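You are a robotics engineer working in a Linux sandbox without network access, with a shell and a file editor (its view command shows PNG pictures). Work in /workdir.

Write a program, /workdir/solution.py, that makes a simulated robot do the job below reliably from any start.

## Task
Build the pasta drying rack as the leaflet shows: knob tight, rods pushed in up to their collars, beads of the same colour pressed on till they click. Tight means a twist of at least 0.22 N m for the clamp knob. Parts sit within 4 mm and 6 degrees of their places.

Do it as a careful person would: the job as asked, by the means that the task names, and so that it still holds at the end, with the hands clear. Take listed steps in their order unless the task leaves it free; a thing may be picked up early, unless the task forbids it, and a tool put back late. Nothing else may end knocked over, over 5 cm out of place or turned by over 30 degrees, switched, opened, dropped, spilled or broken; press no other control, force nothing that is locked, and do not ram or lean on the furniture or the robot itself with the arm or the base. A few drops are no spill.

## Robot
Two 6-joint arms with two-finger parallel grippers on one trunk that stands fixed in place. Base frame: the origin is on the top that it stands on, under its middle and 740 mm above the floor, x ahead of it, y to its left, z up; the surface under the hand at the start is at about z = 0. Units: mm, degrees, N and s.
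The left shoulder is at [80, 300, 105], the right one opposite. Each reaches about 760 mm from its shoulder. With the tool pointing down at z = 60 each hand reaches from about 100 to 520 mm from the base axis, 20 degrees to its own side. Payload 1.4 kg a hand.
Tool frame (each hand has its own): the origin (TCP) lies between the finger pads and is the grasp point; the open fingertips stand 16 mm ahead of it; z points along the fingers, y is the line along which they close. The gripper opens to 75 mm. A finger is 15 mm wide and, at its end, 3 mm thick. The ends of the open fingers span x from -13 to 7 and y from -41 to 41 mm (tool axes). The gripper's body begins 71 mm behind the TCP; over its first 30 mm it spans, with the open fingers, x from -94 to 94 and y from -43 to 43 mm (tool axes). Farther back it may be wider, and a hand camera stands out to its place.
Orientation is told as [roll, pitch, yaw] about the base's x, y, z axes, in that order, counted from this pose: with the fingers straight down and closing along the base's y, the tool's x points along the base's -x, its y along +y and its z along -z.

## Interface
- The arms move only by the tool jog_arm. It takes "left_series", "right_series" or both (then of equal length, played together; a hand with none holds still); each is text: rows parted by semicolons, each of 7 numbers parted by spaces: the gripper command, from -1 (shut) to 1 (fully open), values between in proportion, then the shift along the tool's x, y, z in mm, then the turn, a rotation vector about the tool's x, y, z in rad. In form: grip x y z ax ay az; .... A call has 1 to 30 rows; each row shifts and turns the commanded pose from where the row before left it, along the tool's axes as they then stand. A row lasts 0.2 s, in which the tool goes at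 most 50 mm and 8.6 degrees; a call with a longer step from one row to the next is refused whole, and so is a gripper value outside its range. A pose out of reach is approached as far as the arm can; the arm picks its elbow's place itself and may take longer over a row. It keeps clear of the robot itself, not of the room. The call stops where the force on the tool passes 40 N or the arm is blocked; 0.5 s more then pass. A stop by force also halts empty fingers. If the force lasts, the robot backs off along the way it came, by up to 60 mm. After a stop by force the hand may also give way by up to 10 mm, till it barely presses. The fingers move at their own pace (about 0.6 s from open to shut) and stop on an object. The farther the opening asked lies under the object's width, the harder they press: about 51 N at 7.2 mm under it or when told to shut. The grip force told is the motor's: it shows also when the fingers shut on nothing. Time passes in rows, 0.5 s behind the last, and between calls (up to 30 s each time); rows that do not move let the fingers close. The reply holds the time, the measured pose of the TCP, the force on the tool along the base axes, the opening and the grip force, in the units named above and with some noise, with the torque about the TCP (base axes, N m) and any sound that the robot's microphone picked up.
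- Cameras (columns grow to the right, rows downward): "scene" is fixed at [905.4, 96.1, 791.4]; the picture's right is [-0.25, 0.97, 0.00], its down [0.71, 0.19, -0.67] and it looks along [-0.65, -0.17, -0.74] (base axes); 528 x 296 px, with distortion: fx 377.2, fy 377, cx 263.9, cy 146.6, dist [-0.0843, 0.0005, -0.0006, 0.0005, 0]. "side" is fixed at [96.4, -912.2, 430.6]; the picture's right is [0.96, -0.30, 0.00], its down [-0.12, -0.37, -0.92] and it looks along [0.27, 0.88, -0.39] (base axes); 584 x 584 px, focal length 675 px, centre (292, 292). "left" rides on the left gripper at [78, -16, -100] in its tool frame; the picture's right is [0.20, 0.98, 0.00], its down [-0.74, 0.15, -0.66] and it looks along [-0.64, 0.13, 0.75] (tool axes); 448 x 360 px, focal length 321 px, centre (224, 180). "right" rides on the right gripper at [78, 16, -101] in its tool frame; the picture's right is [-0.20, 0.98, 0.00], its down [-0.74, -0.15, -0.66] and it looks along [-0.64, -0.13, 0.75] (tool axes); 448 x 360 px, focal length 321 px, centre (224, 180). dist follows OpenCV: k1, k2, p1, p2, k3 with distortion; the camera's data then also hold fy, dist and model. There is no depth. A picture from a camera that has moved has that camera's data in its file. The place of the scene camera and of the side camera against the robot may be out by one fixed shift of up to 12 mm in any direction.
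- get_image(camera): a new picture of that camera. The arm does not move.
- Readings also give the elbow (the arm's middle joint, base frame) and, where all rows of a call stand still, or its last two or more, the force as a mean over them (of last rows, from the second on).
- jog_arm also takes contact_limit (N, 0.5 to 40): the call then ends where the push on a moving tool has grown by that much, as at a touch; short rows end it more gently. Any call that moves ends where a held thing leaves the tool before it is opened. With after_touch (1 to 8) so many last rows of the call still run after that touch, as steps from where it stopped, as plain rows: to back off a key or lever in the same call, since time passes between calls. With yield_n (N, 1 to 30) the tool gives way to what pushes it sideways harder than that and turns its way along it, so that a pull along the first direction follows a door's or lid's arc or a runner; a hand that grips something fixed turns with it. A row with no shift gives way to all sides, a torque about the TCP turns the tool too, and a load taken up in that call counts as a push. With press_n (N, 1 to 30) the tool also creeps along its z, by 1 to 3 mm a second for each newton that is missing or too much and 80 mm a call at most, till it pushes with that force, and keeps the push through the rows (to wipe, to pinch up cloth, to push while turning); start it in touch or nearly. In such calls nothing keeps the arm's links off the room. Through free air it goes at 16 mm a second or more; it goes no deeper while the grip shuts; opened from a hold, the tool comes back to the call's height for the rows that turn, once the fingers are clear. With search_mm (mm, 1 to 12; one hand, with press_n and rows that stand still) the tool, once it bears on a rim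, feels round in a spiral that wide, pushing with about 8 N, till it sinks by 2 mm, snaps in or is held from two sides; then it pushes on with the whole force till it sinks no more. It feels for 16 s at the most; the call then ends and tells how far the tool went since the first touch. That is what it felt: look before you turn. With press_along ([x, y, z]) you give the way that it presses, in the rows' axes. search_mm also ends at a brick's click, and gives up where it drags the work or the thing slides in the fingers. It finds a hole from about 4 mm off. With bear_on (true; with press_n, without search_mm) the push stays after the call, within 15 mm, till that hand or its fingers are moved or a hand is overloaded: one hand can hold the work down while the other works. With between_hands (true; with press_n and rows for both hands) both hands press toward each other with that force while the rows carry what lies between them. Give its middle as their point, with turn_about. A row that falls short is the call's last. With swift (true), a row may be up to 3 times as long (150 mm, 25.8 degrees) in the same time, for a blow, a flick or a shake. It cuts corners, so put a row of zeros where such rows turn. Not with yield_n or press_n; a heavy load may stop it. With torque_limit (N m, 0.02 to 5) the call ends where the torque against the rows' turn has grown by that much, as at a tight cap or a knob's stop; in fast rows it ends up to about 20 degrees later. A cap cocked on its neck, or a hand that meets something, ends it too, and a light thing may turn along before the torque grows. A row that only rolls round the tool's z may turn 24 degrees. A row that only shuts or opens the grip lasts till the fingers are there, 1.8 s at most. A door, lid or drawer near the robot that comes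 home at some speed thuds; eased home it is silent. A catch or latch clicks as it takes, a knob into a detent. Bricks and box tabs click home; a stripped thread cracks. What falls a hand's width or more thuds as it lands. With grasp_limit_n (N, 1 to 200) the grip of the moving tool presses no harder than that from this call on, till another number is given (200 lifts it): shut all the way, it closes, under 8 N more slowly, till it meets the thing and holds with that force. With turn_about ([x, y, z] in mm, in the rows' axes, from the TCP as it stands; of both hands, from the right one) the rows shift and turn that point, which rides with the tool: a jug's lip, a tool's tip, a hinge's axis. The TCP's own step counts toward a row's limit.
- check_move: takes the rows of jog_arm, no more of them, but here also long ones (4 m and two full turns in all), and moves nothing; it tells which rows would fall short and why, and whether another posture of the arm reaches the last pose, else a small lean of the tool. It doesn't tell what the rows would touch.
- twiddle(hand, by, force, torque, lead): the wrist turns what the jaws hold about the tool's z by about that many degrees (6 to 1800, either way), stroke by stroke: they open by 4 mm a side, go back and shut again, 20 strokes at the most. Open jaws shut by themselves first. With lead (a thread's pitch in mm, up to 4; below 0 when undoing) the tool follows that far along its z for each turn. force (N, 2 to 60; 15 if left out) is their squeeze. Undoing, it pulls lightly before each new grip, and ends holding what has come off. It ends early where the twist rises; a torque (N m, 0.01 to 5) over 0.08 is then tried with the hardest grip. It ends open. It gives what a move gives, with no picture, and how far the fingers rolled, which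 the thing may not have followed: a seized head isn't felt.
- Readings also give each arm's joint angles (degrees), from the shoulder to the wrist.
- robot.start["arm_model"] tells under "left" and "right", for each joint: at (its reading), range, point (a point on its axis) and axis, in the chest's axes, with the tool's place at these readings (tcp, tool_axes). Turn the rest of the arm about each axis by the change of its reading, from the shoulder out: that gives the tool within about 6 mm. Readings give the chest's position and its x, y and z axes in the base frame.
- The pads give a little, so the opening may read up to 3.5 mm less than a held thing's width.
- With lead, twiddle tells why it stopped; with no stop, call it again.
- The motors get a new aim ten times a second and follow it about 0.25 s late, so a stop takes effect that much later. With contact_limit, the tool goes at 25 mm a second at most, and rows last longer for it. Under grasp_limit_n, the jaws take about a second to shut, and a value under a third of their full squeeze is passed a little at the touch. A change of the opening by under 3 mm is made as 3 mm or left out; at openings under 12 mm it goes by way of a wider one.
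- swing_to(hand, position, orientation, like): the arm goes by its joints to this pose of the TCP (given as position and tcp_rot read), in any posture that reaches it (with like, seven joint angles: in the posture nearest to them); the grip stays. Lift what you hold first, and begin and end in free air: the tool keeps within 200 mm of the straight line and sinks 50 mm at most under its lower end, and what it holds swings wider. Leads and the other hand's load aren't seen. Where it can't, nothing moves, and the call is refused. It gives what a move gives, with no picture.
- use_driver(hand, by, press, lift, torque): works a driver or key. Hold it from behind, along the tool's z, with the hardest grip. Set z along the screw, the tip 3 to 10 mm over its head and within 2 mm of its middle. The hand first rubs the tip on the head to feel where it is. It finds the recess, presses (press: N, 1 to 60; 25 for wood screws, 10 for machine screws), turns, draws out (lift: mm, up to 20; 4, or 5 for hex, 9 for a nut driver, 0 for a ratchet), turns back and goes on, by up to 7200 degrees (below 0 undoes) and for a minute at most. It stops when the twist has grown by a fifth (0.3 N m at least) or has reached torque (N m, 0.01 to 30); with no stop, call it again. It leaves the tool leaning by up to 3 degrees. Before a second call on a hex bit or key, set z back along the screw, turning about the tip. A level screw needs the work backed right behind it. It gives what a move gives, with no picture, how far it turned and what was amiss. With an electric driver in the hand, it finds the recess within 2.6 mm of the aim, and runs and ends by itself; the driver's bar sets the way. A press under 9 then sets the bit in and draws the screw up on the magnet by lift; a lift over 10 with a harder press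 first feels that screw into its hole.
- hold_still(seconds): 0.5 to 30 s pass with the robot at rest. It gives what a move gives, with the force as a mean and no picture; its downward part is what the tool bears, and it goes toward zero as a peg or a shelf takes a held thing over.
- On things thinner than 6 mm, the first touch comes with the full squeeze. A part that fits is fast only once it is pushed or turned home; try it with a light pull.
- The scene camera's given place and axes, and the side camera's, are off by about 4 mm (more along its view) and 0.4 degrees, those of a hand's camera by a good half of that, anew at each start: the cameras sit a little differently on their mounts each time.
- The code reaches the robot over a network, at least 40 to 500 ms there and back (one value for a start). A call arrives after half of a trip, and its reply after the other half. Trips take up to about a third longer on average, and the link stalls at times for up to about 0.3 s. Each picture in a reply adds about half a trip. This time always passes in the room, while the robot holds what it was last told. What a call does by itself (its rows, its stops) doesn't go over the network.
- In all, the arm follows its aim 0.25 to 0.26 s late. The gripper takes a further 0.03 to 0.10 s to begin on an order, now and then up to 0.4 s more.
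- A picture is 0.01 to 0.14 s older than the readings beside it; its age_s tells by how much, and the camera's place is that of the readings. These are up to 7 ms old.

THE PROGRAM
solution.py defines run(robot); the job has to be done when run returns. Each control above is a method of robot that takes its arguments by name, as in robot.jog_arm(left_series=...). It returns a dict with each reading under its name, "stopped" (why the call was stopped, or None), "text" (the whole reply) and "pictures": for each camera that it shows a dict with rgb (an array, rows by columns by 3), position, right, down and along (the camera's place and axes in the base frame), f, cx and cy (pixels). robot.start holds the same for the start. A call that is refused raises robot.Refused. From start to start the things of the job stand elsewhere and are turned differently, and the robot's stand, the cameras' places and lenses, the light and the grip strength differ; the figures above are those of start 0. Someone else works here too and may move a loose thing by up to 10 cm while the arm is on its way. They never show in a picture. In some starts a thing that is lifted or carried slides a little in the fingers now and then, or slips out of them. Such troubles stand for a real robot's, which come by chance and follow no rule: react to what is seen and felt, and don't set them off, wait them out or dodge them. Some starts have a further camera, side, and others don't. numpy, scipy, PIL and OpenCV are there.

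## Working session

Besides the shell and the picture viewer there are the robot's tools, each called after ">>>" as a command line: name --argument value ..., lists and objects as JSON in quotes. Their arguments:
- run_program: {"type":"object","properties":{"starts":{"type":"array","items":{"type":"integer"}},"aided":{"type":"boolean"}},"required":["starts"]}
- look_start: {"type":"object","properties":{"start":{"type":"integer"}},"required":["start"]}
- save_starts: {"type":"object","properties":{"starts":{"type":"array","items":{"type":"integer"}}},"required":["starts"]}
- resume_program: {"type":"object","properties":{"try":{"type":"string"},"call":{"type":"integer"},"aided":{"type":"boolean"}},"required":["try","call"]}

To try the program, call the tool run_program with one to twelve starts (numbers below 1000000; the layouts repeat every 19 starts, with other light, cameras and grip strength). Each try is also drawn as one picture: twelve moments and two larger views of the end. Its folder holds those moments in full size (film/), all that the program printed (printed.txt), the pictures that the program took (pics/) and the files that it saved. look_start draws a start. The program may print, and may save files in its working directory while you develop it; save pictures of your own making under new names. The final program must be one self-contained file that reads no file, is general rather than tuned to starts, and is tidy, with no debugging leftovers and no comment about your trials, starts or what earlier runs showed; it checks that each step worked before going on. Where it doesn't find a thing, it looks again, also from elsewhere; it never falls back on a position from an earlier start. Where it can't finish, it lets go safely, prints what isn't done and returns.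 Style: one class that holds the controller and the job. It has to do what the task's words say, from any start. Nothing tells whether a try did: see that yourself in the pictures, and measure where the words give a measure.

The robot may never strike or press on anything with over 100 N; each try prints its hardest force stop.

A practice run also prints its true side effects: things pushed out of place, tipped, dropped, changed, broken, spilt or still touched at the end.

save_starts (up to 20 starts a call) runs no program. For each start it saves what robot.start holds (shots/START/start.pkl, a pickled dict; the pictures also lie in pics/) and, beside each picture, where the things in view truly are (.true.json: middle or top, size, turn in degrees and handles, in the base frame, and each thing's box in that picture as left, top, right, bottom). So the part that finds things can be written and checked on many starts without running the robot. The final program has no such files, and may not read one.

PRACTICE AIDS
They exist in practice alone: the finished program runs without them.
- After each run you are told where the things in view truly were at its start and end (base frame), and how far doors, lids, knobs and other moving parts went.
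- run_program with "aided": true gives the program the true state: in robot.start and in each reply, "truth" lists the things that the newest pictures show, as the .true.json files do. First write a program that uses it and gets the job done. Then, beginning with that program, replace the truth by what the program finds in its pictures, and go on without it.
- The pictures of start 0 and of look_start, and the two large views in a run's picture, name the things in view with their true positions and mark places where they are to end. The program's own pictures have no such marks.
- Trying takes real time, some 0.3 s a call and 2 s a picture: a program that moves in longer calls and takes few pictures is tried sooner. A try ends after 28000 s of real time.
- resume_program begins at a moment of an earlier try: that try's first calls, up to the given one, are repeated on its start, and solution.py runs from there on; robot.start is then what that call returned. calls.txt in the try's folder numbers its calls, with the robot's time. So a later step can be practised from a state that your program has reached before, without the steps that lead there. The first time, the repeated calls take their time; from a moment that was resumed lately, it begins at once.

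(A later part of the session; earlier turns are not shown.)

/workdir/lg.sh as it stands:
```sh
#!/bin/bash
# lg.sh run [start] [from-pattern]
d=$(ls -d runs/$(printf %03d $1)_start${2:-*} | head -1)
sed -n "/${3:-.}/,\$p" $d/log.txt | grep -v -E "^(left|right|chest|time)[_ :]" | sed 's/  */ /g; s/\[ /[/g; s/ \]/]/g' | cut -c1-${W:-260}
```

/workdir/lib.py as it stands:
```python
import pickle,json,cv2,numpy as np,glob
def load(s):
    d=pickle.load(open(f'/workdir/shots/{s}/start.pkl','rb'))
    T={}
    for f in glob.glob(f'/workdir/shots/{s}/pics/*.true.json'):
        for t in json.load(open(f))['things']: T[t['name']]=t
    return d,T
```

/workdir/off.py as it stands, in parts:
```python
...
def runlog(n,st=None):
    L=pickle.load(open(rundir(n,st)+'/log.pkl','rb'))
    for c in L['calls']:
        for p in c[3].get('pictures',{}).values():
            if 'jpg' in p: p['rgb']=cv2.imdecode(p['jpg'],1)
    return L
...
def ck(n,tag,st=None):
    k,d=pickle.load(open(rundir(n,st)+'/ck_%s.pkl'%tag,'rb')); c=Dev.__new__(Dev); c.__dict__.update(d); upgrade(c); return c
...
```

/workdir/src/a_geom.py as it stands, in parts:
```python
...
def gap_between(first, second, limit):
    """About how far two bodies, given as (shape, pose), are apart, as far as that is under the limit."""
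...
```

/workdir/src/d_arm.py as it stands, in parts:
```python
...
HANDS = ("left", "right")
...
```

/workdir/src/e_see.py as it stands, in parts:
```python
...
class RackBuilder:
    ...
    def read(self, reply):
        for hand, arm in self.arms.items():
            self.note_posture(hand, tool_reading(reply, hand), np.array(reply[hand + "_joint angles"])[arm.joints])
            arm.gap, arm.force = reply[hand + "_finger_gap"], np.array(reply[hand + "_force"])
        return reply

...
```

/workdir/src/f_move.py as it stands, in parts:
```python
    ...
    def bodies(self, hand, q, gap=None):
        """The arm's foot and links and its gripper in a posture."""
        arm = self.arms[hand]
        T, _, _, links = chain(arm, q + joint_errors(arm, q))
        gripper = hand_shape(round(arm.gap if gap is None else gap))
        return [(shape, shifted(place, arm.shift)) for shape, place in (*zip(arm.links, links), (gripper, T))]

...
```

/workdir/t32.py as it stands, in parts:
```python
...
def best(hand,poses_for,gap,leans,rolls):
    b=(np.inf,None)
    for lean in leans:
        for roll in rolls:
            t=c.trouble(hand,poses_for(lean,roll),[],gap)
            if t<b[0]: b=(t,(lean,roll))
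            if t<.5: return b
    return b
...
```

```bash
cd /workdir && W=220 ./lg.sh 30 5 "STEP fit_post" | sed -n '1,/STEP tighten/p' | grep -v -E "^ (holder|tray)" | cut -c1-170 | head -210
```

```text
=== STEP fit_post t55 cpu31
#31 t78 r 6r d[-17.9 -128.2 72.5] at[245.8 -334.4 202.4] dq[-0.2 -0.1 -0.4 0.3 -0.1 -0.2] F[0.3 0.4 -0.9] M[0.0, -0.01, -0.02] g74.9 
#32 t79 l 1r d[-0.1 -0. 0.] at[275.5 144.6 131.9] dq[0.4 -0.1 0.2 -0.1 0.5 0.4] F[0.7 0.2 0.4] M[0.0, 0.02, -0.03] g53.1 
#33 t82 l 8r d[109.1 132.8 31.4] at[384.6 277.5 163.3] dq[-0.2 0.5 -0.3 -0.1 -0.2 -0.] F[1.1 0.7 0.6] M[0.01, 0.01, -0.01] g53.1 
#34 t82 PIC left
 post True m0.74 n197 d[-0.1 -3.1 -0.4] [-0.1 0.2 -0.5] -> [413. 277.4 3.9] y-0.3 t0.0
#35 t84 l 7r d[20. -2.2 -27.1] at[404.9 277.6 136.3] dq[-0.2 0.2 0.2 -0.1 -0.5 -0.1] F[-2.3 -0.5 -1.1] M[0.01, 0.03, -0.03] g53.1 
#36 t84 PIC left
 post True m0.71 n178 d[0.2 -1. -0.3] [0.1 0.1 -0.] -> [413.3 277. 3.9] y-0.4 t0.0
#37 t86 l 5r d[8.9 -0.8 -16.6] at[413.6 277.3 119.7] dq[-0.2 0. 0.3 -0.3 -0.3 -0.3] F[0.8 -0.6 0.3] M[0.02, 0.02, 0.04] g53.1 
#38 t88 l 1r d[0.8 -0. 0.1] at[414.4 277.3 119.8] dq[-0.2 0. 0.2 -0.1 -0.3 -0.2] F[-0.7 -0.2 0.1] M[0.01, -0.02, 0.04] g25.4 
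#39 t90 l 6r d[-2.5 1. 25.5] at[412. 278.4 145.3] dq[0. -0.5 -0.6 -0.1 0.1 -0.1] F[-0.4 -0.1 -1.3] M[-0.02, -0.01, -0.02] g25.4 
#40 t90 PIC left
 post True m0.89 n100 d[0.2 -0.2 -0.9] [0. -0. -0.1] -> [409.5 277.7 28.5] y-0.2 t0.9
#41 t94 l 14r d[-100. -313.7 13.5] at[312.4 -35.4 158.7] dq[0.2 0.2 -0.6 0.1 0.8 0.3] F[0.4 0.1 -0.7] M[0.04, 0.1, -0.06] g25.4 
#42 t95 r 1r d[0. -0. 0.1] at[245.9 -334.9 203.] dq[-0.1 -0.1 -0.3 0.2 -0.1 -0.2] F[-0.5 0.2 0.1] M[0.0, -0.01, 0.01] g74.9 
#43 t101 r 23r d[10.4 173.2 -115.9] at[256.3 -161.8 87.1] dq[0.3 0.4 -0. 0. -0.1 -0.5] F[-1.7 -0.4 -0.7] M[-0.05, 0.01, -0.07] g74.9 
#44 t101 PIC right
 base True m0.84 n221 d[0.9 1.4 0.4] [0.3 0.1 0.2] -> [312.9 -36.4 0.2] y7.2 t0.1
 post True m0.82 n182 d[1.8 0.7 -2.3] [0.1 0.4 -0.3] -> [311.3 -35.2 39.9] y7.1 t1.2
#45 t101 PIC left
 base True m0.98 n44 d[-0.1 0.3 0.9] [-0.1 -0.2 0.] -> [313.2 -36.2 0.3] y7.3 t0.0
 post True m0.86 n101 d[-0.3 -0.1 -0.] [-0. -0.1 0.1] -> [311.6 -34.8 39.5] y7.1 t1.1
#46 t104 l 4r d[-0.9 -2.2 -7.9] at[313.6 -37.3 148.4] dq[0.1 -0.7 0.2 -0.4 0.7 0.1] F[-0.4 0.5 -2.] M[-0.03, 0.05, -0.04] g25.4 
#47 t106 l 6r d[0.6 1.6 -10.8] at[314.2 -35.7 137.6] dq[-0.1 -0.7 -0.1 -0.2 0.5 0.1] F[0.4 -2.1 -1.] M[0.04, 0.0, 0.0] g25.4 
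#48 t106 PIC right
 base True m0.83 n220 d[0.2 0.3 0.2] [0.1 0. 0.1] -> [313.3 -36.1 0.3] y7.3 t0.1
 post True m0.84 n162 d[1.2 1.6 0.1] [-0.1 0.2 -0.1] -> [314. -34.7 20.9] y7.0 t0.4
#49 t106 PIC left
 base True m0.98 n50 d[-0.1 0.5 0.8] [-0.1 -0.1 -0.] -> [313.4 -36. 0.3] y7.3 t0.1
 post True m0.85 n101 d[-0.2 -0.1 -0.1] [-0. -0. 0.2] -> [313.6 -35.3 20.5] y7.1 t0.4
#50 t109 l 7r d[-0.4 0.6 -12.3] at[314.1 -35.4 125.] dq[-0.3 -0.5 -0.1 -0.3 0.6 0.3] F[0.3 -2.9 2.3] M[0.04, 0.11, 0.0] g25.4 
#51 t109 PIC right
 base True m0.83 n220 d[-0. 0.1 0.] [0.1 0. 0.] -> [313.5 -35.9 0.3] y7.3 t0.1
 post True m0.88 n117 d[0.7 0.4 -0.4] [-0. 0.1 -0.1] -> [313.6 -35.5 8.1] y7.3 t0.1
#52 t109 PIC left
 base True m0.99 n54 d[-0.1 0.2 0.6] [-0.2 0. -0.] -> [313.6 -35.9 0.4] y7.3 t0.1
 post True m0.83 n101 d[-0.1 -0.1 0.] [-0. -0. 0.1] -> [313.9 -35.4 8.] y7.3 t0.1
#53 t111 l 2r d[-0.3 0.1 -0.2] at[314.4 -35.4 124.6] dq[-0. 0.7 0.4 1. -0.4 0.4] F[1.2 -2.2 3.2] M[-0.02, 0.07, -0.01] g25.4 
#54 t111 PIC right
 base True m0.83 n221 d[0. 0.1 0.1] [0.1 -0. -0.] -> [313.6 -35.9 0.4] y7.3 t0.1
 post True m0.88 n119 d[0.5 0.4 0.] [-0. 0.1 0.1] -> [313.7 -35.3 7.9] y7.2 t0.1
#55 t111 PIC left
 base True m0.99 n54 d[-0.3 0.2 0.2] [-0.1 0.2 -0.1] -> [313.7 -35.8 0.5] y7.3 t0.1
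 post True m0.85 n101 d[-0.1 -0.1 -0.1] [-0. -0.1 0.1] -> [313.7 -35.4 7.8] y7.3 t0.1
#56 t113 l 1r d[0.1 0.1 0.4] at[314.7 -35.4 125.] dq[0. -0.1 0.1 -0. 0.3 0.1] F[-0.6 0. 0.2] M[0.0, 0.01, 0.0] g25.4 
#57 t114 l 1r d[0. 0. 0.1] at[314.7 -35.4 125.1] dq[0. -0.1 0.1 0. 0.3 0.2] F[0.8 -1. 0.5] M[-0.02, -0.01, -0.01] g53.5 
#58 t116 l 7r d[-19.9 -2.1 36.6] at[294.8 -37.5 161.7] dq[0.3 -0.1 -0.8 0.7 0.3 0.1] F[-0.5 1.1 -0.3] M[0.01, 0.04, -0.01] g53.5 
=== END fit_post None
 TRUTH base [312 -37 15] y-83 t0 e[2 1 2]@58 | post [313 -36 99] y-83 t0 e[1 0 0]@58 | beam [332 112 29] y-90 t0 e[1 1 0]@58 | disc [358 276 22] y-90 t0 e[1 2 0]@58 | red
=== CHECKPOINT fit_beam 58
=== STEP fit_beam t116 cpu34
#59 t120 l 13r d[-44.5 370.3 42.] at[250.4 332.8 203.7] dq[-0.3 -0. -0.4 0.6 -0.4 -0.5] F[2.6 -0.6 1.9] M[0.07, 0.03, 0.01] g53.5 
#60 t121 r 1r d[0. 0. 0.] at[256.9 -161.2 86.3] dq[0.3 0.3 -0.1 -0. 0.1 0.1] F[0.1 -1.4 1.2] M[0.02, 0.07, -0.03] g56.1 
#61 t126 r 17r d[43.8 271.8 -11.] at[300.7 110.6 75.4] dq[0.3 0.7 -0.4 0.3 0.4 0.3] F[-0.4 -2.1 1.9] M[-0.03, 0.03, 0.0] g56.1 
#62 t126 PIC right
 beam True m0.80 n163 d[0.1 -1.1 -0.9] [0.2 0.3 0.1] -> [332.9 112.2 28.9] y-0.3 t0.1
#63 t128 r 7r d[19.9 0.1 -24.6] at[318.3 113. 49.1] dq[-0.2 0.7 -0.3 -0. -0. -0.3] F[-1. -0.1 0.3] M[-0.03, 0.02, 0.02] g56.1 
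#64 t128 PIC right
 beam True m0.71 n109 d[-0.2 -1. -0.1] [0.1 0.5 -0.2] -> [332.8 112.1 28.9] y-0.4 t0.1
#65 t131 r 5r d[14.1 -4.2 -15.7] at[332.4 109.7 33.3] dq[-0.2 0.4 -0.4 -0.2 -0.3 -0.1] F[-1.6 -1.6 -0.2] M[-0.03, 0.0, -0.02] g56.1 
#66 t132 r 2r d[1.7 3.4 2.6] at[334. 113.1 35.9] dq[-0.2 -0.1 -0.3 0. -0.3 0.1] F[1.5 1.7 0.5] M[-0.02, 0.03, -0.05] g56.1 
#67 t133 r 1r d[-1.1 -0.7 -1.3] at[332.9 112.5 34.6] dq[0.1 -0.1 -0.1 0.5 -0. 0.1] F[0.9 4.7 0.3] M[-0.05, -0.01, -0.02] g56.1 
#68 t134 r 1r d[0.2 -0.7 0.2] at[333.1 111.8 34.9] dq[0. -0.2 -0.1 0.3 0.3 0.] F[2.7 6.9 -0.1] M[0.01, 0.11, -0.01] g56.1 
#69 t135 r 1r d[-0.3 -0.9 -0.6] at[332.8 110.9 34.2] dq[0.1 -0.2 -0.2 0.3 0.2 0.] F[0. -1.9 -0.3] M[0.03, -0.05, -0.03] g29.7 
#70 t137 r 6r d[-1.6 -3.4 22.3] at[331.3 107.5 56.5] dq[-0.1 -0.6 -0.8 0.1 0.3 0.1] F[-0.8 -1.6 -2.4] M[0.01, -0.03, 0.01] g29.7 
#71 t137 PIC right
 beam True m0.77 n41 d[0.6 -0.3 -0.3] [0.3 0.1 -0.2] -> [331.7 107.4 51.3] y-0.6 t1.3
#72 t141 r 12r d[-18.9 -142.9 161.9] at[312.4 -35.3 218.8] dq[-0.1 -0.6 0.1 -0.4 0. -0.3] F[1.1 2.4 -0.4] M[0.05, -0.03, -0.01] g29.7 
#73 t142 l 1r d[-0.1 -0.1 -0.] at[249.6 332.9 203.9] dq[-0.2 0.2 -0.5 0.5 -0.2 -0.2] F[0.8 0.3 0.4] M[0.03, -0.01, 0.0] g74.9 
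#74 t146 l 13r d[8. -285.7 -9.8] at[257.6 47.2 194.] dq[0.4 -0.3 0. -0.1 0. -0.3] F[1.9 -0.4 2.7] M[0.03, 0.1, 0.0] g74.9 
#75 t146 PIC left
 post True m0.70 n185 d[-0.4 -2.1 1.4] [-0.4 0.5 -0.8] -> [313.5 -36. 8.6] y6.8 t0.1
 beam True m0.89 n102 d[-2. 1.7 1.4] [0.7 0.4 0.] -> [311.6 -34.9 214.1] y7.2 t0.8
#76 t146 PIC right
 beam True m0.77 n38 d[0.4 0. -0.1] [-0.2 -0.1 -0.] -> [311.7 -35. 213.9] y7.2 t0.8
#77 t149 r 7r d[1.4 -2.3 -29.3] at[313.6 -37.3 190.1] dq[-0.1 -0.4 -0.1 -0.7 0.5 -0.1] F[0.6 2.2 0.2] M[-0.01, -0.01, 0.02] g29.7 
#78 t149 PIC left
 post True m0.70 n153 d[-0. -0.4 -0.2] [-0. 0.4 -0.8] -> [313.7 -36. 8.3] y6.4 t0.1
 beam True m0.80 n131 d[-0.1 0.4 0.3] [0. 0.1 -0.2] -> [313. -37.3 184.6] y7.0 t0.7
#79 t149 PIC right
 beam True m0.82 n38 d[0.3 0.1 -0.1] [-0.1 -0.1 0.] -> [313.5 -37.7 184.4] y7.0 t0.8
#80 t151 r 4r d[0.2 0.7 -4.4] at[314.1 -36.9 185.7] dq[0.1 -0.5 0.1 -1.1 0.6 0.3] F[0.5 0.3 0.] M[-0.06, 0.02, 0.04] g29.7 
#81 t153 r 6r d[0.3 1. -11.3] at[314.4 -35.8 174.4] dq[0.2 -0.5 0.3 -1.2 0.5 0.1] F[0.6 1.8 -0.5] M[0.01, 0.05, 0.04] g29.7 
#82 t153 PIC left
 post True m0.70 n111 d[-0.1 -0.3 0.] [0.2 0.1 0.1] -> [313.7 -36. 8.3] y6.4 t0.1
 beam True m0.84 n154 d[-0.5 0.8 0.3] [0. -0. -0.] -> [313.9 -35.7 168.9] y6.3 t0.1
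#83 t153 PIC right
 beam True m0.82 n38 d[0.2 0. -0.] [-0.1 -0.1 0.] -> [313.9 -35.5 169.1] y6.4 t0.1
#84 t157 r 8r d[-0.1 -0.3 -17.1] at[314.2 -35.9 157.5] dq[-0.1 -0.4 0.1 -1. 0.1 -0.2] F[0.4 0.7 -0.3] M[-0.03, 0.07, 0.01] g29.7 
#85 t157 PIC left
 post True m0.71 n49 d[-0.1 -0.3 -0.] [0.1 0.1 0.1] -> [313.7 -36. 8.3] y6.5 t0.1
 beam True m0.84 n181 d[0.3 -0. -0.] [-0.4 0. 0.1] -> [314. -35.9 151.9] y6.4 t0.1
#86 t157 PIC right
 post True m0.93 n38 d[0.4 0.1 0.5] [0.1 0.2 -0.] -> [313.7 -36. 8.4] y6.5 t0.1
 beam True m0.81 n38 d[0.1 0. -0.] [-0.1 -0.1 0.] -> [314. -35.7 151.7] y6.5 t0.1
#87 t159 r 3r d[-0.8 -0.4 -1.2] at[313.4 -36.1 156.] dq[-0.1 1. 0.9 2.1 -1.2 -0.3] F[1. 2.8 4.8] M[-0.02, 0.04, 0.0] g29.7 
#88 t159 PIC left
 post True m0.73 n47 d[-0.1 -0.3 -0.] [0.1 0. -0.1] -> [313.7 -36. 8.4] y6.4 t0.1
 beam True m0.85 n175 d[0.3 0.2 1.] [-0.1 -0. -0.] -> [313.4 -35.9 150.9] y6.5 t0.1
#89 t159 PIC right
 post True m0.96 n38 d[0.3 0. 0.] [0.1 0.3 -0.] -> [313.7 -36. 8.4] y6.5 t0.1
 beam True m0.82 n38 d[0.1 0. -0.] [-0. -0.1 0.] -> [313.2 -35.7 151.] y6.6 t0.1
#90 t161 r 2r d[0.9 0.1 1.] at[314.2 -35.6 157.5] dq[-0.1 -0.3 0. -0.6 0.1 0.] F[-1. -2.7 -2.3] M[0.01, 0.04, 0.0] g29.7 
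#91 t162 r 1r d[1.4 1.2 1.2] at[315.6 -34.4 158.7] dq[-0.1 -0.3 0. -0.1 -0.1 0.] F[1.1 1.8 -0.2] M[-0.01, 0.02, -0.03] g55.4 
#92 t164 r 7r d[-28.6 -3.4 34.1] at[287. -37.8 192.8] dq[0.1 -0.1 -0.6 0.3 0.1 0.1] F[0.5 -0.2 -1.7] M[0.0, -0.01, 0.0] g55.4 
=== END fit_beam None
 TRUTH base [312 -37 15] y-83 t0 e[2 1 2]@92 | post [313 -37 99] y-84 t0 e[1 1 0]@92 | beam [312 -37 151] y-84 t0 e[2 1 0]@92 | disc [358 276 22] y-90 t0 e[1 1 0]@92 | re
=== CHECKPOINT fit_disc 92
=== STEP fit_disc t164 cpu36
#93 t168 r 10r d[-40.9 -296.1 10.4] at[246.2 -333.9 203.2] dq[-0.3 -0.2 -0.2 0.2 -0.2 -0.3] F[-1.2 1.5 -1.8] M[-0.05, -0.04, -0.05] g55.4 
#94 t170 l 1r d[-0.7 -0.4 -0.1] at[256.5 47. 191.7] dq[0.1 -0.2 -0.2 0. -0. -0.1] F[-0.5 0.1 0.1] M[-0.01, 0.03, 0.03] g56.1 
#95 t172 l 11r d[64.8 227.2 -117.3] at[321.3 274.3 74.4] dq[-0.1 -0.1 -0. 0.4 0.3 0.4] F[-3.5 -1.7 -1.7] M[0.04, -0.04, 0.05] g56.1 
#96 t172 PIC left
 disc True m0.74 n91 d[0.7 0.5 -0.5] [-0. 0.2 0.] -> [358.8 277.3 15.8] y-0.0 t0.0
#97 t175 l 6r d[17.6 2.8 -26.6] at[339.3 277.4 47.6] dq[-0.1 -0.4 0.2 0. -0. 0.] F[-1.9 -0.5 -0.5] M[0.02, -0.02, 0.04] g56.1 
#98 t175 PIC left
 disc True m0.69 n93 d[0.7 0.3 -0.1] [-0. 0.2 0.] -> [359. 277.4 15.8] y-0.0 t0.0
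#99 t177 l 5r d[12. -0.6 -12.3] at[351.3 276.7 35.] dq[-0.3 -0.3 0.4 -0.1 -0.2 0.1] F[-3. 0.6 1.] M[0.02, 0.03, -0.05] g56.1 
#100 t179 l 1r d[0.1 0.2 -0.1] at[351.4 276.9 34.9] dq[-0.1 -0.3 0.3 -0. 0.1 0.1] F[0. -0.1 1.] M[0.05, -0.01, -0.02] g37.0 
#101 t181 l 6r d[-0.8 1. 29.] at[350.6 277.9 63.9] dq[0.2 -0.6 -0.2 0.3 0.2 0.2] F[-0.5 -0.2 -1.] M[0.01, -0.05, 0.07] g37.0 
#102 t181 PIC left
 disc True m0.70 n86 d[-2.2 -0.1 0.7] [0.2 0.6 -0.] -> [357.2 278. 45.2] y0.1 t0.8
#103 t186 l 17r d[-38. -305.5 159.4] at[312.8 -27.5 223.4] dq[0.3 0.3 -0.2 0.1 0.1 0.] F[-2.9 3.5 -3.6] M[-0.04, -0.04, 0.02] g37.0 
#104 t187 r 1r d[0. -0.2 0.] at[246.2 -334.5 203.6] dq[-0.3 -0.2 -0.1 0.2 -0.3 -0.3] F[-0.1 0.7 -0.8] M[-0.01, -0.02, 0.02] g74.6 
#105 t190 r 14r d[27.7 204.4 22.1] at[273.9 -130.1 225.8] dq[0.4 0.1 -0. -0.2 -0.2 -0.1] F[2.1 -1.4 2.1] M[0.04, 0.03, 0.02] g74.6 
#106 t190 PIC right
 post True m0.82 n78 d[-0.1 0.5 -0.2] [0. 0.2 0.2] -> [313.7 -35.9 8.4] y6.5 t0.1
 beam True m0.84 n517 d[0.1 0. 0.] [-0. 0.1 -0.3] -> [314.1 -35.9 151.4] y6.2 t0.2
 disc True m0.75 n64 d[0.9 0. -1.] [0.4 0.3 0.] -> [316.9 -34. 203.9] y-53.1 t0.1
#107 t190 PIC left
 post True m0.76 n46 d[-0. -0.1 -0.1] [-0.1 0.2 0.] -> [313.8 -35.9 8.4] y6.5 t0.2
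 beam True m0.86 n253 d[0.1 0.5 -0.1] [-0.6 0.1 -0.1] -> [314.3 -35.6 151.3] y6.2 t0.3
 disc True m0.80 n88 d[-0.8 -0.6 0.4] [-0.3 -0.1 -0.1] -> [317. -34.1 203.9] y-53.2 t0.1
#108 t193 l 5r d[-3.1 -1.6 -12.7] at[309.6 -29.8 210.2] dq[0.2 -0.4 0.3 -0.5 -0. 0.3] F[1.1 -0.4 1.7] M[0.07, 0.01, -0.03] g37.0 
#109 t195 l 6r d[0.9 -0.3 -10.4] at[310.5 -30.1 199.8] dq[0.1 -0.5 0.3 -0.3 -0. 0.1] F[1. 0.3 1.1] M[0.02, 0.0, 0.04] g37.0 
#110 t195 PIC right
 post True m0.91 n44 d[-0.1 0.3 -0.] [-0. 0.1 -0.] -> [313.8 -35.8 8.4] y6.5 t0.2
 beam True m0.82 n516 d[-0.2 -0.3 0.] [0.1 -0. 0.] -> [314.3 -35.6 151.3] y6.2 t0.3
 disc True m0.76 n66 d[-0.1 -0.2 -0.5] [0.2 0.1 -0.] -> [314.6 -36. 180.4] y-53.7 t0.2
#111 t195 PIC left
 beam True m0.80 n287 d[-0.1 0. -0.2] [-0.3 0.1 -0.] -> [314.4 -35.6 151.3] y6.2 t0.3
 disc True m0.78 n87 d[-0.6 -0.4 0.3] [-0.2 -0.1 -0.] -> [314.7 -35.7 180.3] y-53.6 t0.2
#112 t198 l 8r d[0.5 -1. -15.6] at[311. -30.7 183.8] dq[0.1 -0.7 0.8 -0.7 0.1 0.3] F[0.8 -1.8 1.9] M[0.07, 0.02, 0.01] g37.0 
#113 t198 PIC right
 post True m0.86 n47 d[0.3 0.1 0.] [0. 0.2 0.1] -> [313.8 -35.8 8.4] y6.5 t0.2
 beam True m0.83 n471 d[0.3 -0.9 0.1] [0.3 0.1 0.] -> [314.5 -35.7 151.3] y6.2 t0.3
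 disc True m0.67 n49 d[0.7 0.1 -0.3] [-0.1 -0. 0.] -> [315.4 -37. 164.7] y-53.4 t0.4
#114 t198 PIC left
 post True m0.76 n48 d[-0.4 -1.3 0.2] [-0.1 0.3 -0.1] -> [313.8 -35.9 8.4] y6.5 t0.2
 beam True m0.80 n206 d[0.4 -0.7 -0.1] [0. 0.3 0.1] -> [314.5 -35.7 151.3] y6.2 t0.4
 disc True m0.75 n64 d[0. 0. 0.2] [-0.2 -0.1 0.] -> [315.5 -36.5 164.4] y-53.4 t0.3
#115 t201 l 3r d[-1.9 1.1 -0.7] at[309.3 -29.2 182.7] dq[0. 1. 0.8 2.5 0.2 0.2] F[3. -3.6 7.4] M[0.07, 0.08, -0.04] g37.0 
#116 t201 PIC right
 post True m0.83 n49 d[-0.1 0.5 0.1] [-0.3 -0.1 0.3] -> [313.7 -35.9 8.4] y6.6 t0.2
 beam True m0.83 n467 d[-0.6 0.7 0.2] [-0.1 -0.2 0.1] -> [314.4 -35.6 151.4] y6.2 t0.3
 disc True m0.57 n43 d[0.9 0.4 0.8] [-0. -0.2 0.] -> [313.9 -35.7 164.1] y-53.5 t0.4
#117 t201 PIC left
 post True m0.70 n52 d[-0.4 -0.2 -0.5] [-0.1 -0. -0.] -> [313.7 -35.9 8.4] y6.6 t0.2
 beam True m0.82 n210 d[-0.5 0.5 -0.1] [-0.5 -0. -0.] -> [314.4 -35.5 151.4] y6.2 t0.4
 disc True m0.75 n66 d[-0. 0. 0.1] [-0.1 -0.1 0.] -> [314.4 -35.4 164.3] y-53.4 t0.3
#118 t203 l 2r d[-0. -0.4 1.2] at[310. -29.5 184.5] dq[0.3 -0.2 0.1 -0.1 0.2 0.3] F[-0.1 -0.4 -0.3] M[0.03, 0.05, -0.01] g37.0 
#119 t204 l 1r d[-0.1 0.1 -0.3] at[309.8 -29.5 184.3] dq[0.3 -0.2 0.2 -0.2 0.1 0.2] F[0.4 0.1 -0.5] M[-0.02, 0.0, 0.0] g55.8 
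#120 t206 l 7r d[-16.5 22.5 33.3] at[293.4 -7. 217.6] dq[-0.1 -0.3 -0.5 0.5 -0.1 -0.3] F[1.5 -1.3 -0.9] M[-0.05, -0.03, -0.04] g55.8 
=== END fit_disc None
 TRUTH base [312 -37 15] y-83 t0 e[2 1 2]@120 | post [313 -37 99] y-84 t0 e[1 1 0]@120 | beam [312 -36 151] y-84 t0 e[2 0 0]@120 | disc [313 -37 170] y-144 t0 e[1 1 0]@12
=== CHECKPOINT fit_knob 120
=== STEP fit_knob t206 cpu39
#121 t210 r 14r d[-27.8 -204.3 -21.8] at[245.3 -333.2 203.7] dq[-0.2 0.3 -0.5 0.4 0.2 0.1] F[-1.5 0.8 -2.2] M[-0.01, -0.07, 0.01] g74.6 
#122 t211 l 1r d[0. -0. 0.1] at[293.8 -6.9 217.7] dq[-0. -0.3 -0.5 0.5 0. -0.3] F[0.1 -0.5 -1.3] M[-0.01, -0.03, 0.0] g55.8 
#123 t213 l 8r d[25. 218.6 -136.3] at[318.7 211.8 81.4] dq[0.1 -0.5 0.2 0.2 0.3 0.5] F[1.5 -1.5 1.1] M[0.03, 0.03, -0.01] g55.8 
#124 t213 PIC left
 knob True m0.67 n89 d[-0.6 0.5 0.1] [-0.1 -0. 0.] -> [348.9 204.6 15.9] y-0.0 t0.0
#125 t216 l 6r d[15.6 -3.5 -25.2] at[334.5 208.2 56.2] dq[0. -0. 0.2 -0.1 0.2 0.1] F[-2.1 2.1 -1.] M[-0.02, 0.0, -0.03] g55.8 
#126 t216 PIC left
 knob True m0.61 n90 d[-0.7 -0.7 0.2] [-0. -0. -0.] -> [348.8 204.5 16.] y-0.0 t0.0
#127 t218 l 5r d[10.9 -4.1 -13.8] at[345.4 205.3 41.4] dq[-0.1 -0.2 0.3 -0. -0.5 -0.] F[0.2 0.2 1.3] M[0.03, 0.02, 0.02] g55.8 
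#128 t220 l 1r d[-0.6 -0.4 -0.6] at[344.8 204.8 40.7] dq[0. -0.3 0.3 -0.1 -0. 0.1] F[0.1 0.3 0.5] M[-0.03, 0.04, 0.04] g32.0 
#129 t222 l 6r d[-1.9 -0.1 28.3] at[342.9 204.7 69.] dq[0.1 -0.6 -0.2 0.2 0.1 0.2] F[1. 0.6 -1.3] M[-0.03, -0.06, 0.03] g32.0 
#130 t222 PIC left
 knob True m0.65 n86 d[-0.3 0. 0.5] [0.2 0.2 -0.] -> [346.8 203.5 45.1] y-0.4 t0.7
#131 t226 l 15r d[-30.7 -234.5 159.6] at[312.6 -29.8 229.1] dq[0.1 0.4 -0.2 -0.1 -0. 0.1] F[-3.5 4.6 -4.5] M[-0.03, -0.02, -0.05] g32.0 
#132 t227 r 1r d[0. 0. 0.] at[245.5 -333.3 204.] dq[-0.1 0.3 -0.5 0.4 0.2 0.2] F[-0.2 1.3 -0.3] M[-0.03, -0.02, 0.01] g74.6 
#133 t231 r 15r d[27.9 198.1 11.7] at[273.4 -135.2 215.6] dq[0.6 -0.1 0.2 -0.4 0.1 0.] F[-1.5 1.1 -1.5] M[-0.04, -0.01, -0.07] g74.6 
#134 t231 PIC right
 post True m0.86 n42 d[-0.3 0.7 0.5] [-0. 0. 0.] -> [313.7 -35.9 8.4] y6.5 t0.3
 beam True m0.82 n365 d[-0.3 -0.1 0.] [0.1 -0.1 0.1] -> [314.5 -35.5 151.4] y6.2 t0.4
 knob True m0.72 n57 d[-0. -0.2 -0.8] [0.3 0.2 -0.] -> [314.9 -33. 203.8] y-38.4 t0.2
#135 t231 PIC left
 post True m0.86 n30 d[0.2 0.1 0.1] [-0. 0.1 -0.] -> [313.8 -35.9 8.4] y6.6 t0.3
 beam True m0.91 n204 d[0.2 -0.1 0.2] [-0.3 0.1 0.1] -> [314.6 -35.5 151.4] y6.3 t0.4
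 knob True m0.56 n86 d[0.1 0. -0.] [0.2 -0.1 -0.] -> [315.2 -32.9 203.4] y-38.3 t0.2
#136 t234 l 5r d[0.3 -2.3 -12.5] at[313.2 -32. 215.3] dq[0.3 -0.1 -0.3 -0. 0. 0.5] F[3.6 -4. 3.1] M[0.1, -0.02, -0.02] g32.0 
#137 t236 l 6r d[-1. -0.2 -6.8] at[312.2 -32.2 208.5] dq[0.2 -0.1 0.3 -0.5 0.4 0.] F[1.4 -1. 2.] M[0.08, 0.09, 0.01] g32.0 
#138 t236 PIC right
 post True m0.94 n24 d[-0. 0.2 0.] [-0. 0.1 0.] -> [313.9 -35.9 8.4] y6.6 t0.3
 beam True m0.81 n364 d[-0.3 -0.2 0.1] [0.1 -0.3 0.3] -> [314.6 -35.5 151.4] y6.3 t0.4
 knob True m0.63 n61 d[0.2 -0.1 -0.2] [-0. 0.1 0.] -> [314.6 -35.8 183.9] y-38.2 t0.4
#139 t236 PIC left
 beam True m0.88 n236 d[-0.3 -0.1 0.2] [-0.3 0.2 0.3] -> [314.6 -35.6 151.4] y6.3 t0.4
 knob True m0.57 n85 d[0.1 -0.1 -0.1] [0.2 -0. -0.] -> [314.7 -35.7 183.4] y-38.3 t0.3
#140 t238 l 3r d[-0.8 -0.9 -0.6] at[311.6 -33.2 207.3] dq[-0. 0.8 0.8 2.4 -0.1 -0.] F[-1.7 3.9 0.2] M[-0.08, 0.01, -0.03] g32.0 
#141 t239 l 2r d[0.2 -0.4 0.7] at[311.7 -33.6 208.] dq[0.3 0.3 -0.5 0.4 0.1 0.4] F[-0.7 1.3 -1.3] M[0.02, 0.02, -0.01] g32.0 
#142 t240 l 1r d[-0.3 -0.3 0.4] at[311.5 -33.9 208.4] dq[0.1 0.3 -0.4 0.3 0. 0.4] F[0.5 0.9 -0.7] M[0.02, 0.02, -0.01] g54.1 
#143 t242 l 7r d[-14.8 20.1 35.5] at[296.7 -13.8 243.9] dq[0.1 -0.2 -0.8 0.6 0.2 -0.1] F[0.3 -0.2 -1.1] M[-0.01, -0.05, 0.02] g54.1 
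=== END fit_knob None
 TRUTH base [312 -37 15] y-83 t0 e[2 1 2]@143 | post [313 -37 99] y-84 t0 e[1 1 0]@143 | beam [312 -36 151] y-84 t0 e[3 0 0]@143 | disc [313 -36 170] y-144 t0 e[2 0 0]@14
=== CHECKPOINT tighten_knob 143
=== STEP tighten_knob t242 cpu41
```

```bash
cd /workdir && W=220 ./lg.sh 30 5 "STEP fit_rod_blue" | grep -E "^#.* r [0-9]+r|FAIL" | awk '{print}' | sed -E 's/ F\[.*//; s/ t[0-9]+ r//' | python3 -c "
import sys,re
row=[]
for l in sys.stdin:
    m=re.match(r'#(\d+) (\d+)r d\[(.*?)\] at\[(.*?)\] dq\[(.*?)\]',l)
    if not m: print(l.strip()); continue
    d=[float(x) for x in m[3].split()]; at=[float(x) for x in m[4].split()]
    if d[1]<-8: print(' '.join(row)); row=['#'+m[1]]
    elif int(m[2])>=6: row.append('[%.1f %.0f %.1f|%.0f]'%(at[0],at[1],at[2],d[1]))
"
python3 - <<'E'
from off import *
c=ck(30,'fit_rod_blue',5); L=runlog(30,5); best=[]
for k in L['calls']:
    if k[1]!='jog_arm' or k[0]>680: continue
    c.read(k[3]); B=[c.bodies(h,c.arms[h].q) for h in HANDS]
    g=min((gap_between(a,b,120),i,j) for (i,a),(j,b) in product(enumerate(B[0]),enumerate(B[1])))
    best.append((round(g[0],1),g[1],g[2],k[0],'meet' in k[3]['text']))
print(sorted(best)[:40])
E
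```

```text
#288 [267.6 -338 47.9|4] [265.8 -333 58.9|0] [414.3 -226 152.9|106] [412.8 -200 151.1|16] [411.9 -187 150.4|11] [408.8 -154 153.4|31]
#311 [413.1 -205 152.6|10]
#315 [417.1 -203 155.6|10]
#322 [418.3 -200 150.7|12] [417.4 -183 151.8|15] [412.9 -128 151.8|54] [407.6 -87 151.6|41]
#334 [418.4 -195 151.7|16] [417.1 -180 152.5|14] [412.0 -127 151.2|51] [407.3 -87 151.7|41]
#347 [420.2 -195 151.1|17] [418.1 -190 153.7|3]
#353 [419.1 -198 151.7|14] [419.9 -190 153.7|7]
#362 [421.3 -196 150.9|13] [420.0 -182 150.8|13] [413.8 -128 150.5|54] [408.5 -84 150.7|43]
#373 [421.5 -196 151.0|15] [421.2 -190 154.6|5]
#381 [419.9 -195 150.7|18] [418.3 -190 153.4|4]
#387 [421.6 -196 149.5|14] [420.1 -189 151.8|5]
#397 [419.9 -197 149.0|14] [417.8 -184 149.3|10] [414.3 -128 149.1|54] [409.1 -82 149.7|46]
#408 [424.1 -202 149.6|9]
#414 [422.2 -197 151.2|14] [420.9 -188 152.6|8]
!!! FAIL the blue rod found no way in
#421 [421.9 -196 151.5|14] [420.7 -189 154.2|6]
#433 [422.4 -194 151.9|18] [420.1 -183 152.5|10] [413.6 -127 151.0|55] [407.4 -77 151.1|50]
#443 [419.9 -198 152.3|14] [417.0 -185 152.0|12] [413.8 -129 151.3|54] [407.4 -80 150.9|49]
#457 [422.3 -194 152.0|15] [418.8 -180 152.2|12] [413.3 -125 151.2|53] [407.9 -81 150.7|45]
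#467 [420.7 -198 151.7|14] [418.9 -189 153.0|7]
#477 [420.2 -198 154.8|14] [420.8 -181 156.1|16] [414.1 -128 152.9|51] [408.1 -79 152.0|49]
#488 [418.6 -200 154.9|14] [419.3 -184 153.8|15] [412.9 -127 152.9|55] [407.1 -80 152.4|47]
#500 [424.9 -193 154.9|13] [423.4 -187 156.9|4]
#507 [421.5 -195 151.6|16] [419.4 -184 154.3|10] [413.1 -127 152.6|55] [407.5 -79 151.5|49]
#519 [422.4 -194 150.5|16] [419.7 -188 154.2|5]
#527 [419.6 -196 153.9|14] [421.2 -179 153.1|16] [413.5 -124 153.1|55] [408.0 -82 152.6|42]
#541 [425.8 -189 154.6|14] [423.3 -186 158.4|2]
#547 [420.5 -196 153.5|13] [421.3 -187 155.3|8]
#555 [424.1 -199 157.8|10]
!!! FAIL the blue rod found no way in
#558 [425.4 -193 151.6|15] [424.3 -186 152.9|6]
#571 [424.2 -195 153.1|14] [422.1 -182 157.8|11]
#578 [424.1 -196 154.3|13] [423.7 -181 153.1|14] [415.9 -125 151.8|54] [409.0 -77 151.2|48]
#590 [425.6 -194 153.0|16] [422.4 -180 151.3|11] [415.3 -126 150.8|54] [408.6 -80 151.3|46]
#601 [421.7 -196 152.1|14] [420.3 -182 152.7|12] [415.2 -127 152.6|54] [408.4 -78 151.8|49]
#614 [426.6 -195 153.0|20] [422.9 -184 153.1|9]
#622 [422.5 -195 153.0|15] [421.3 -184 154.1|10]
#633 [423.4 -191 154.9|17] [423.6 -180 154.8|10] [415.0 -126 152.8|53] [408.3 -78 151.9|48]
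#643 [424.4 -196 152.1|14] [424.9 -186 153.4|8]
#652 [424.5 -195 151.7|14] [422.5 -181 152.5|13] [416.3 -124 153.1|56] [409.2 -77 152.5|46]
#664 [424.5 -194 153.7|15] [423.4 -179 152.9|13] [417.2 -125 152.0|53] [408.8 -77 152.0|48]
!!! FAIL the beam is not where it was
#676 [427.0 -167 149.1|9] [426.5 -171 148.6|-4] [426.3 -176 148.3|-5] [426.2 -170 149.7|6]
#684
!!! FAIL the beam is not where it was
#697
#703
!!! FAIL the beam is not where it was
#706 [411.4 -320 148.3|-8]
!!! FAIL the beam is not where it was
[(np.float64(-10.2), 4, 3, 442, False), (np.float64(-9.8), 4, 3, 663, True), (np.float64(-9.4), 4, 3, 487, False), (np.float64(-9.3), 4, 3, 499, True), (np.float64(-9.0), 4, 3, 642, True), (np.float64(-8.8), 4, 3, 456, True), (np.float64(-8.8), 4, 3, 675, True), (np.float64(-8.7), 4, 3, 589, False), (np.float64(-8.4), 4, 3, 540, True), (np.float64(-8.4), 4, 3, 613, False), (np.float64(-8.2), 4, 3, 518, False), (np.float64(-7.6), 4, 3, 466, True), (np.float64(-7.1), 4, 3, 600, True), (np.float64(-6.2), 4, 2, 407, True), (np.float64(-5.6), 4, 2, 372, True), (np.float64(-3.9), 4, 2, 346, True), (np.float64(-3.5), 4, 2, 333, True), (np.float64(9.1), 4, 3, 87, False), (np.float64(9.8), 4, 3, 84, False), (np.float64(10.2), 4, 3, 90, False), (np.float64(10.6), 4, 3, 91, False), (np.float64(11.0), 4, 3, 81, False), (np.float64(11.6), 4, 3, 92, False), (np.float64(12.8), 4, 2, 406, False), (np.float64(13.0), 4, 3, 80, False), (np.float64(13.2), 4, 2, 345, False), (np.float64(13.2), 4, 4, 109, False), (np.float64(13.4), 4, 3, 77, False), (np.float64(13.7), 4, 2, 371, False), (np.float64(14.4), 3, 4, 239, False), (np.float64(14.4), 4, 2, 310, False), (np.float64(14.4), 4, 3, 332, False), (np.float64(14.7), 3, 4, 217, False), (np.float64(14.8), 3, 4, 196, False), (np.float64(14.9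), 3, 4, 251, False), (np.float64(14.9), 3, 4, 257, False), (np.float64(15.0), 3, 4, 246, False), (np.float64(15.2), 3, 4, 250, False), (np.float64(15.3), 3, 4, 245, False), (np.float64(15.4), 3, 4, 162, False)]
```

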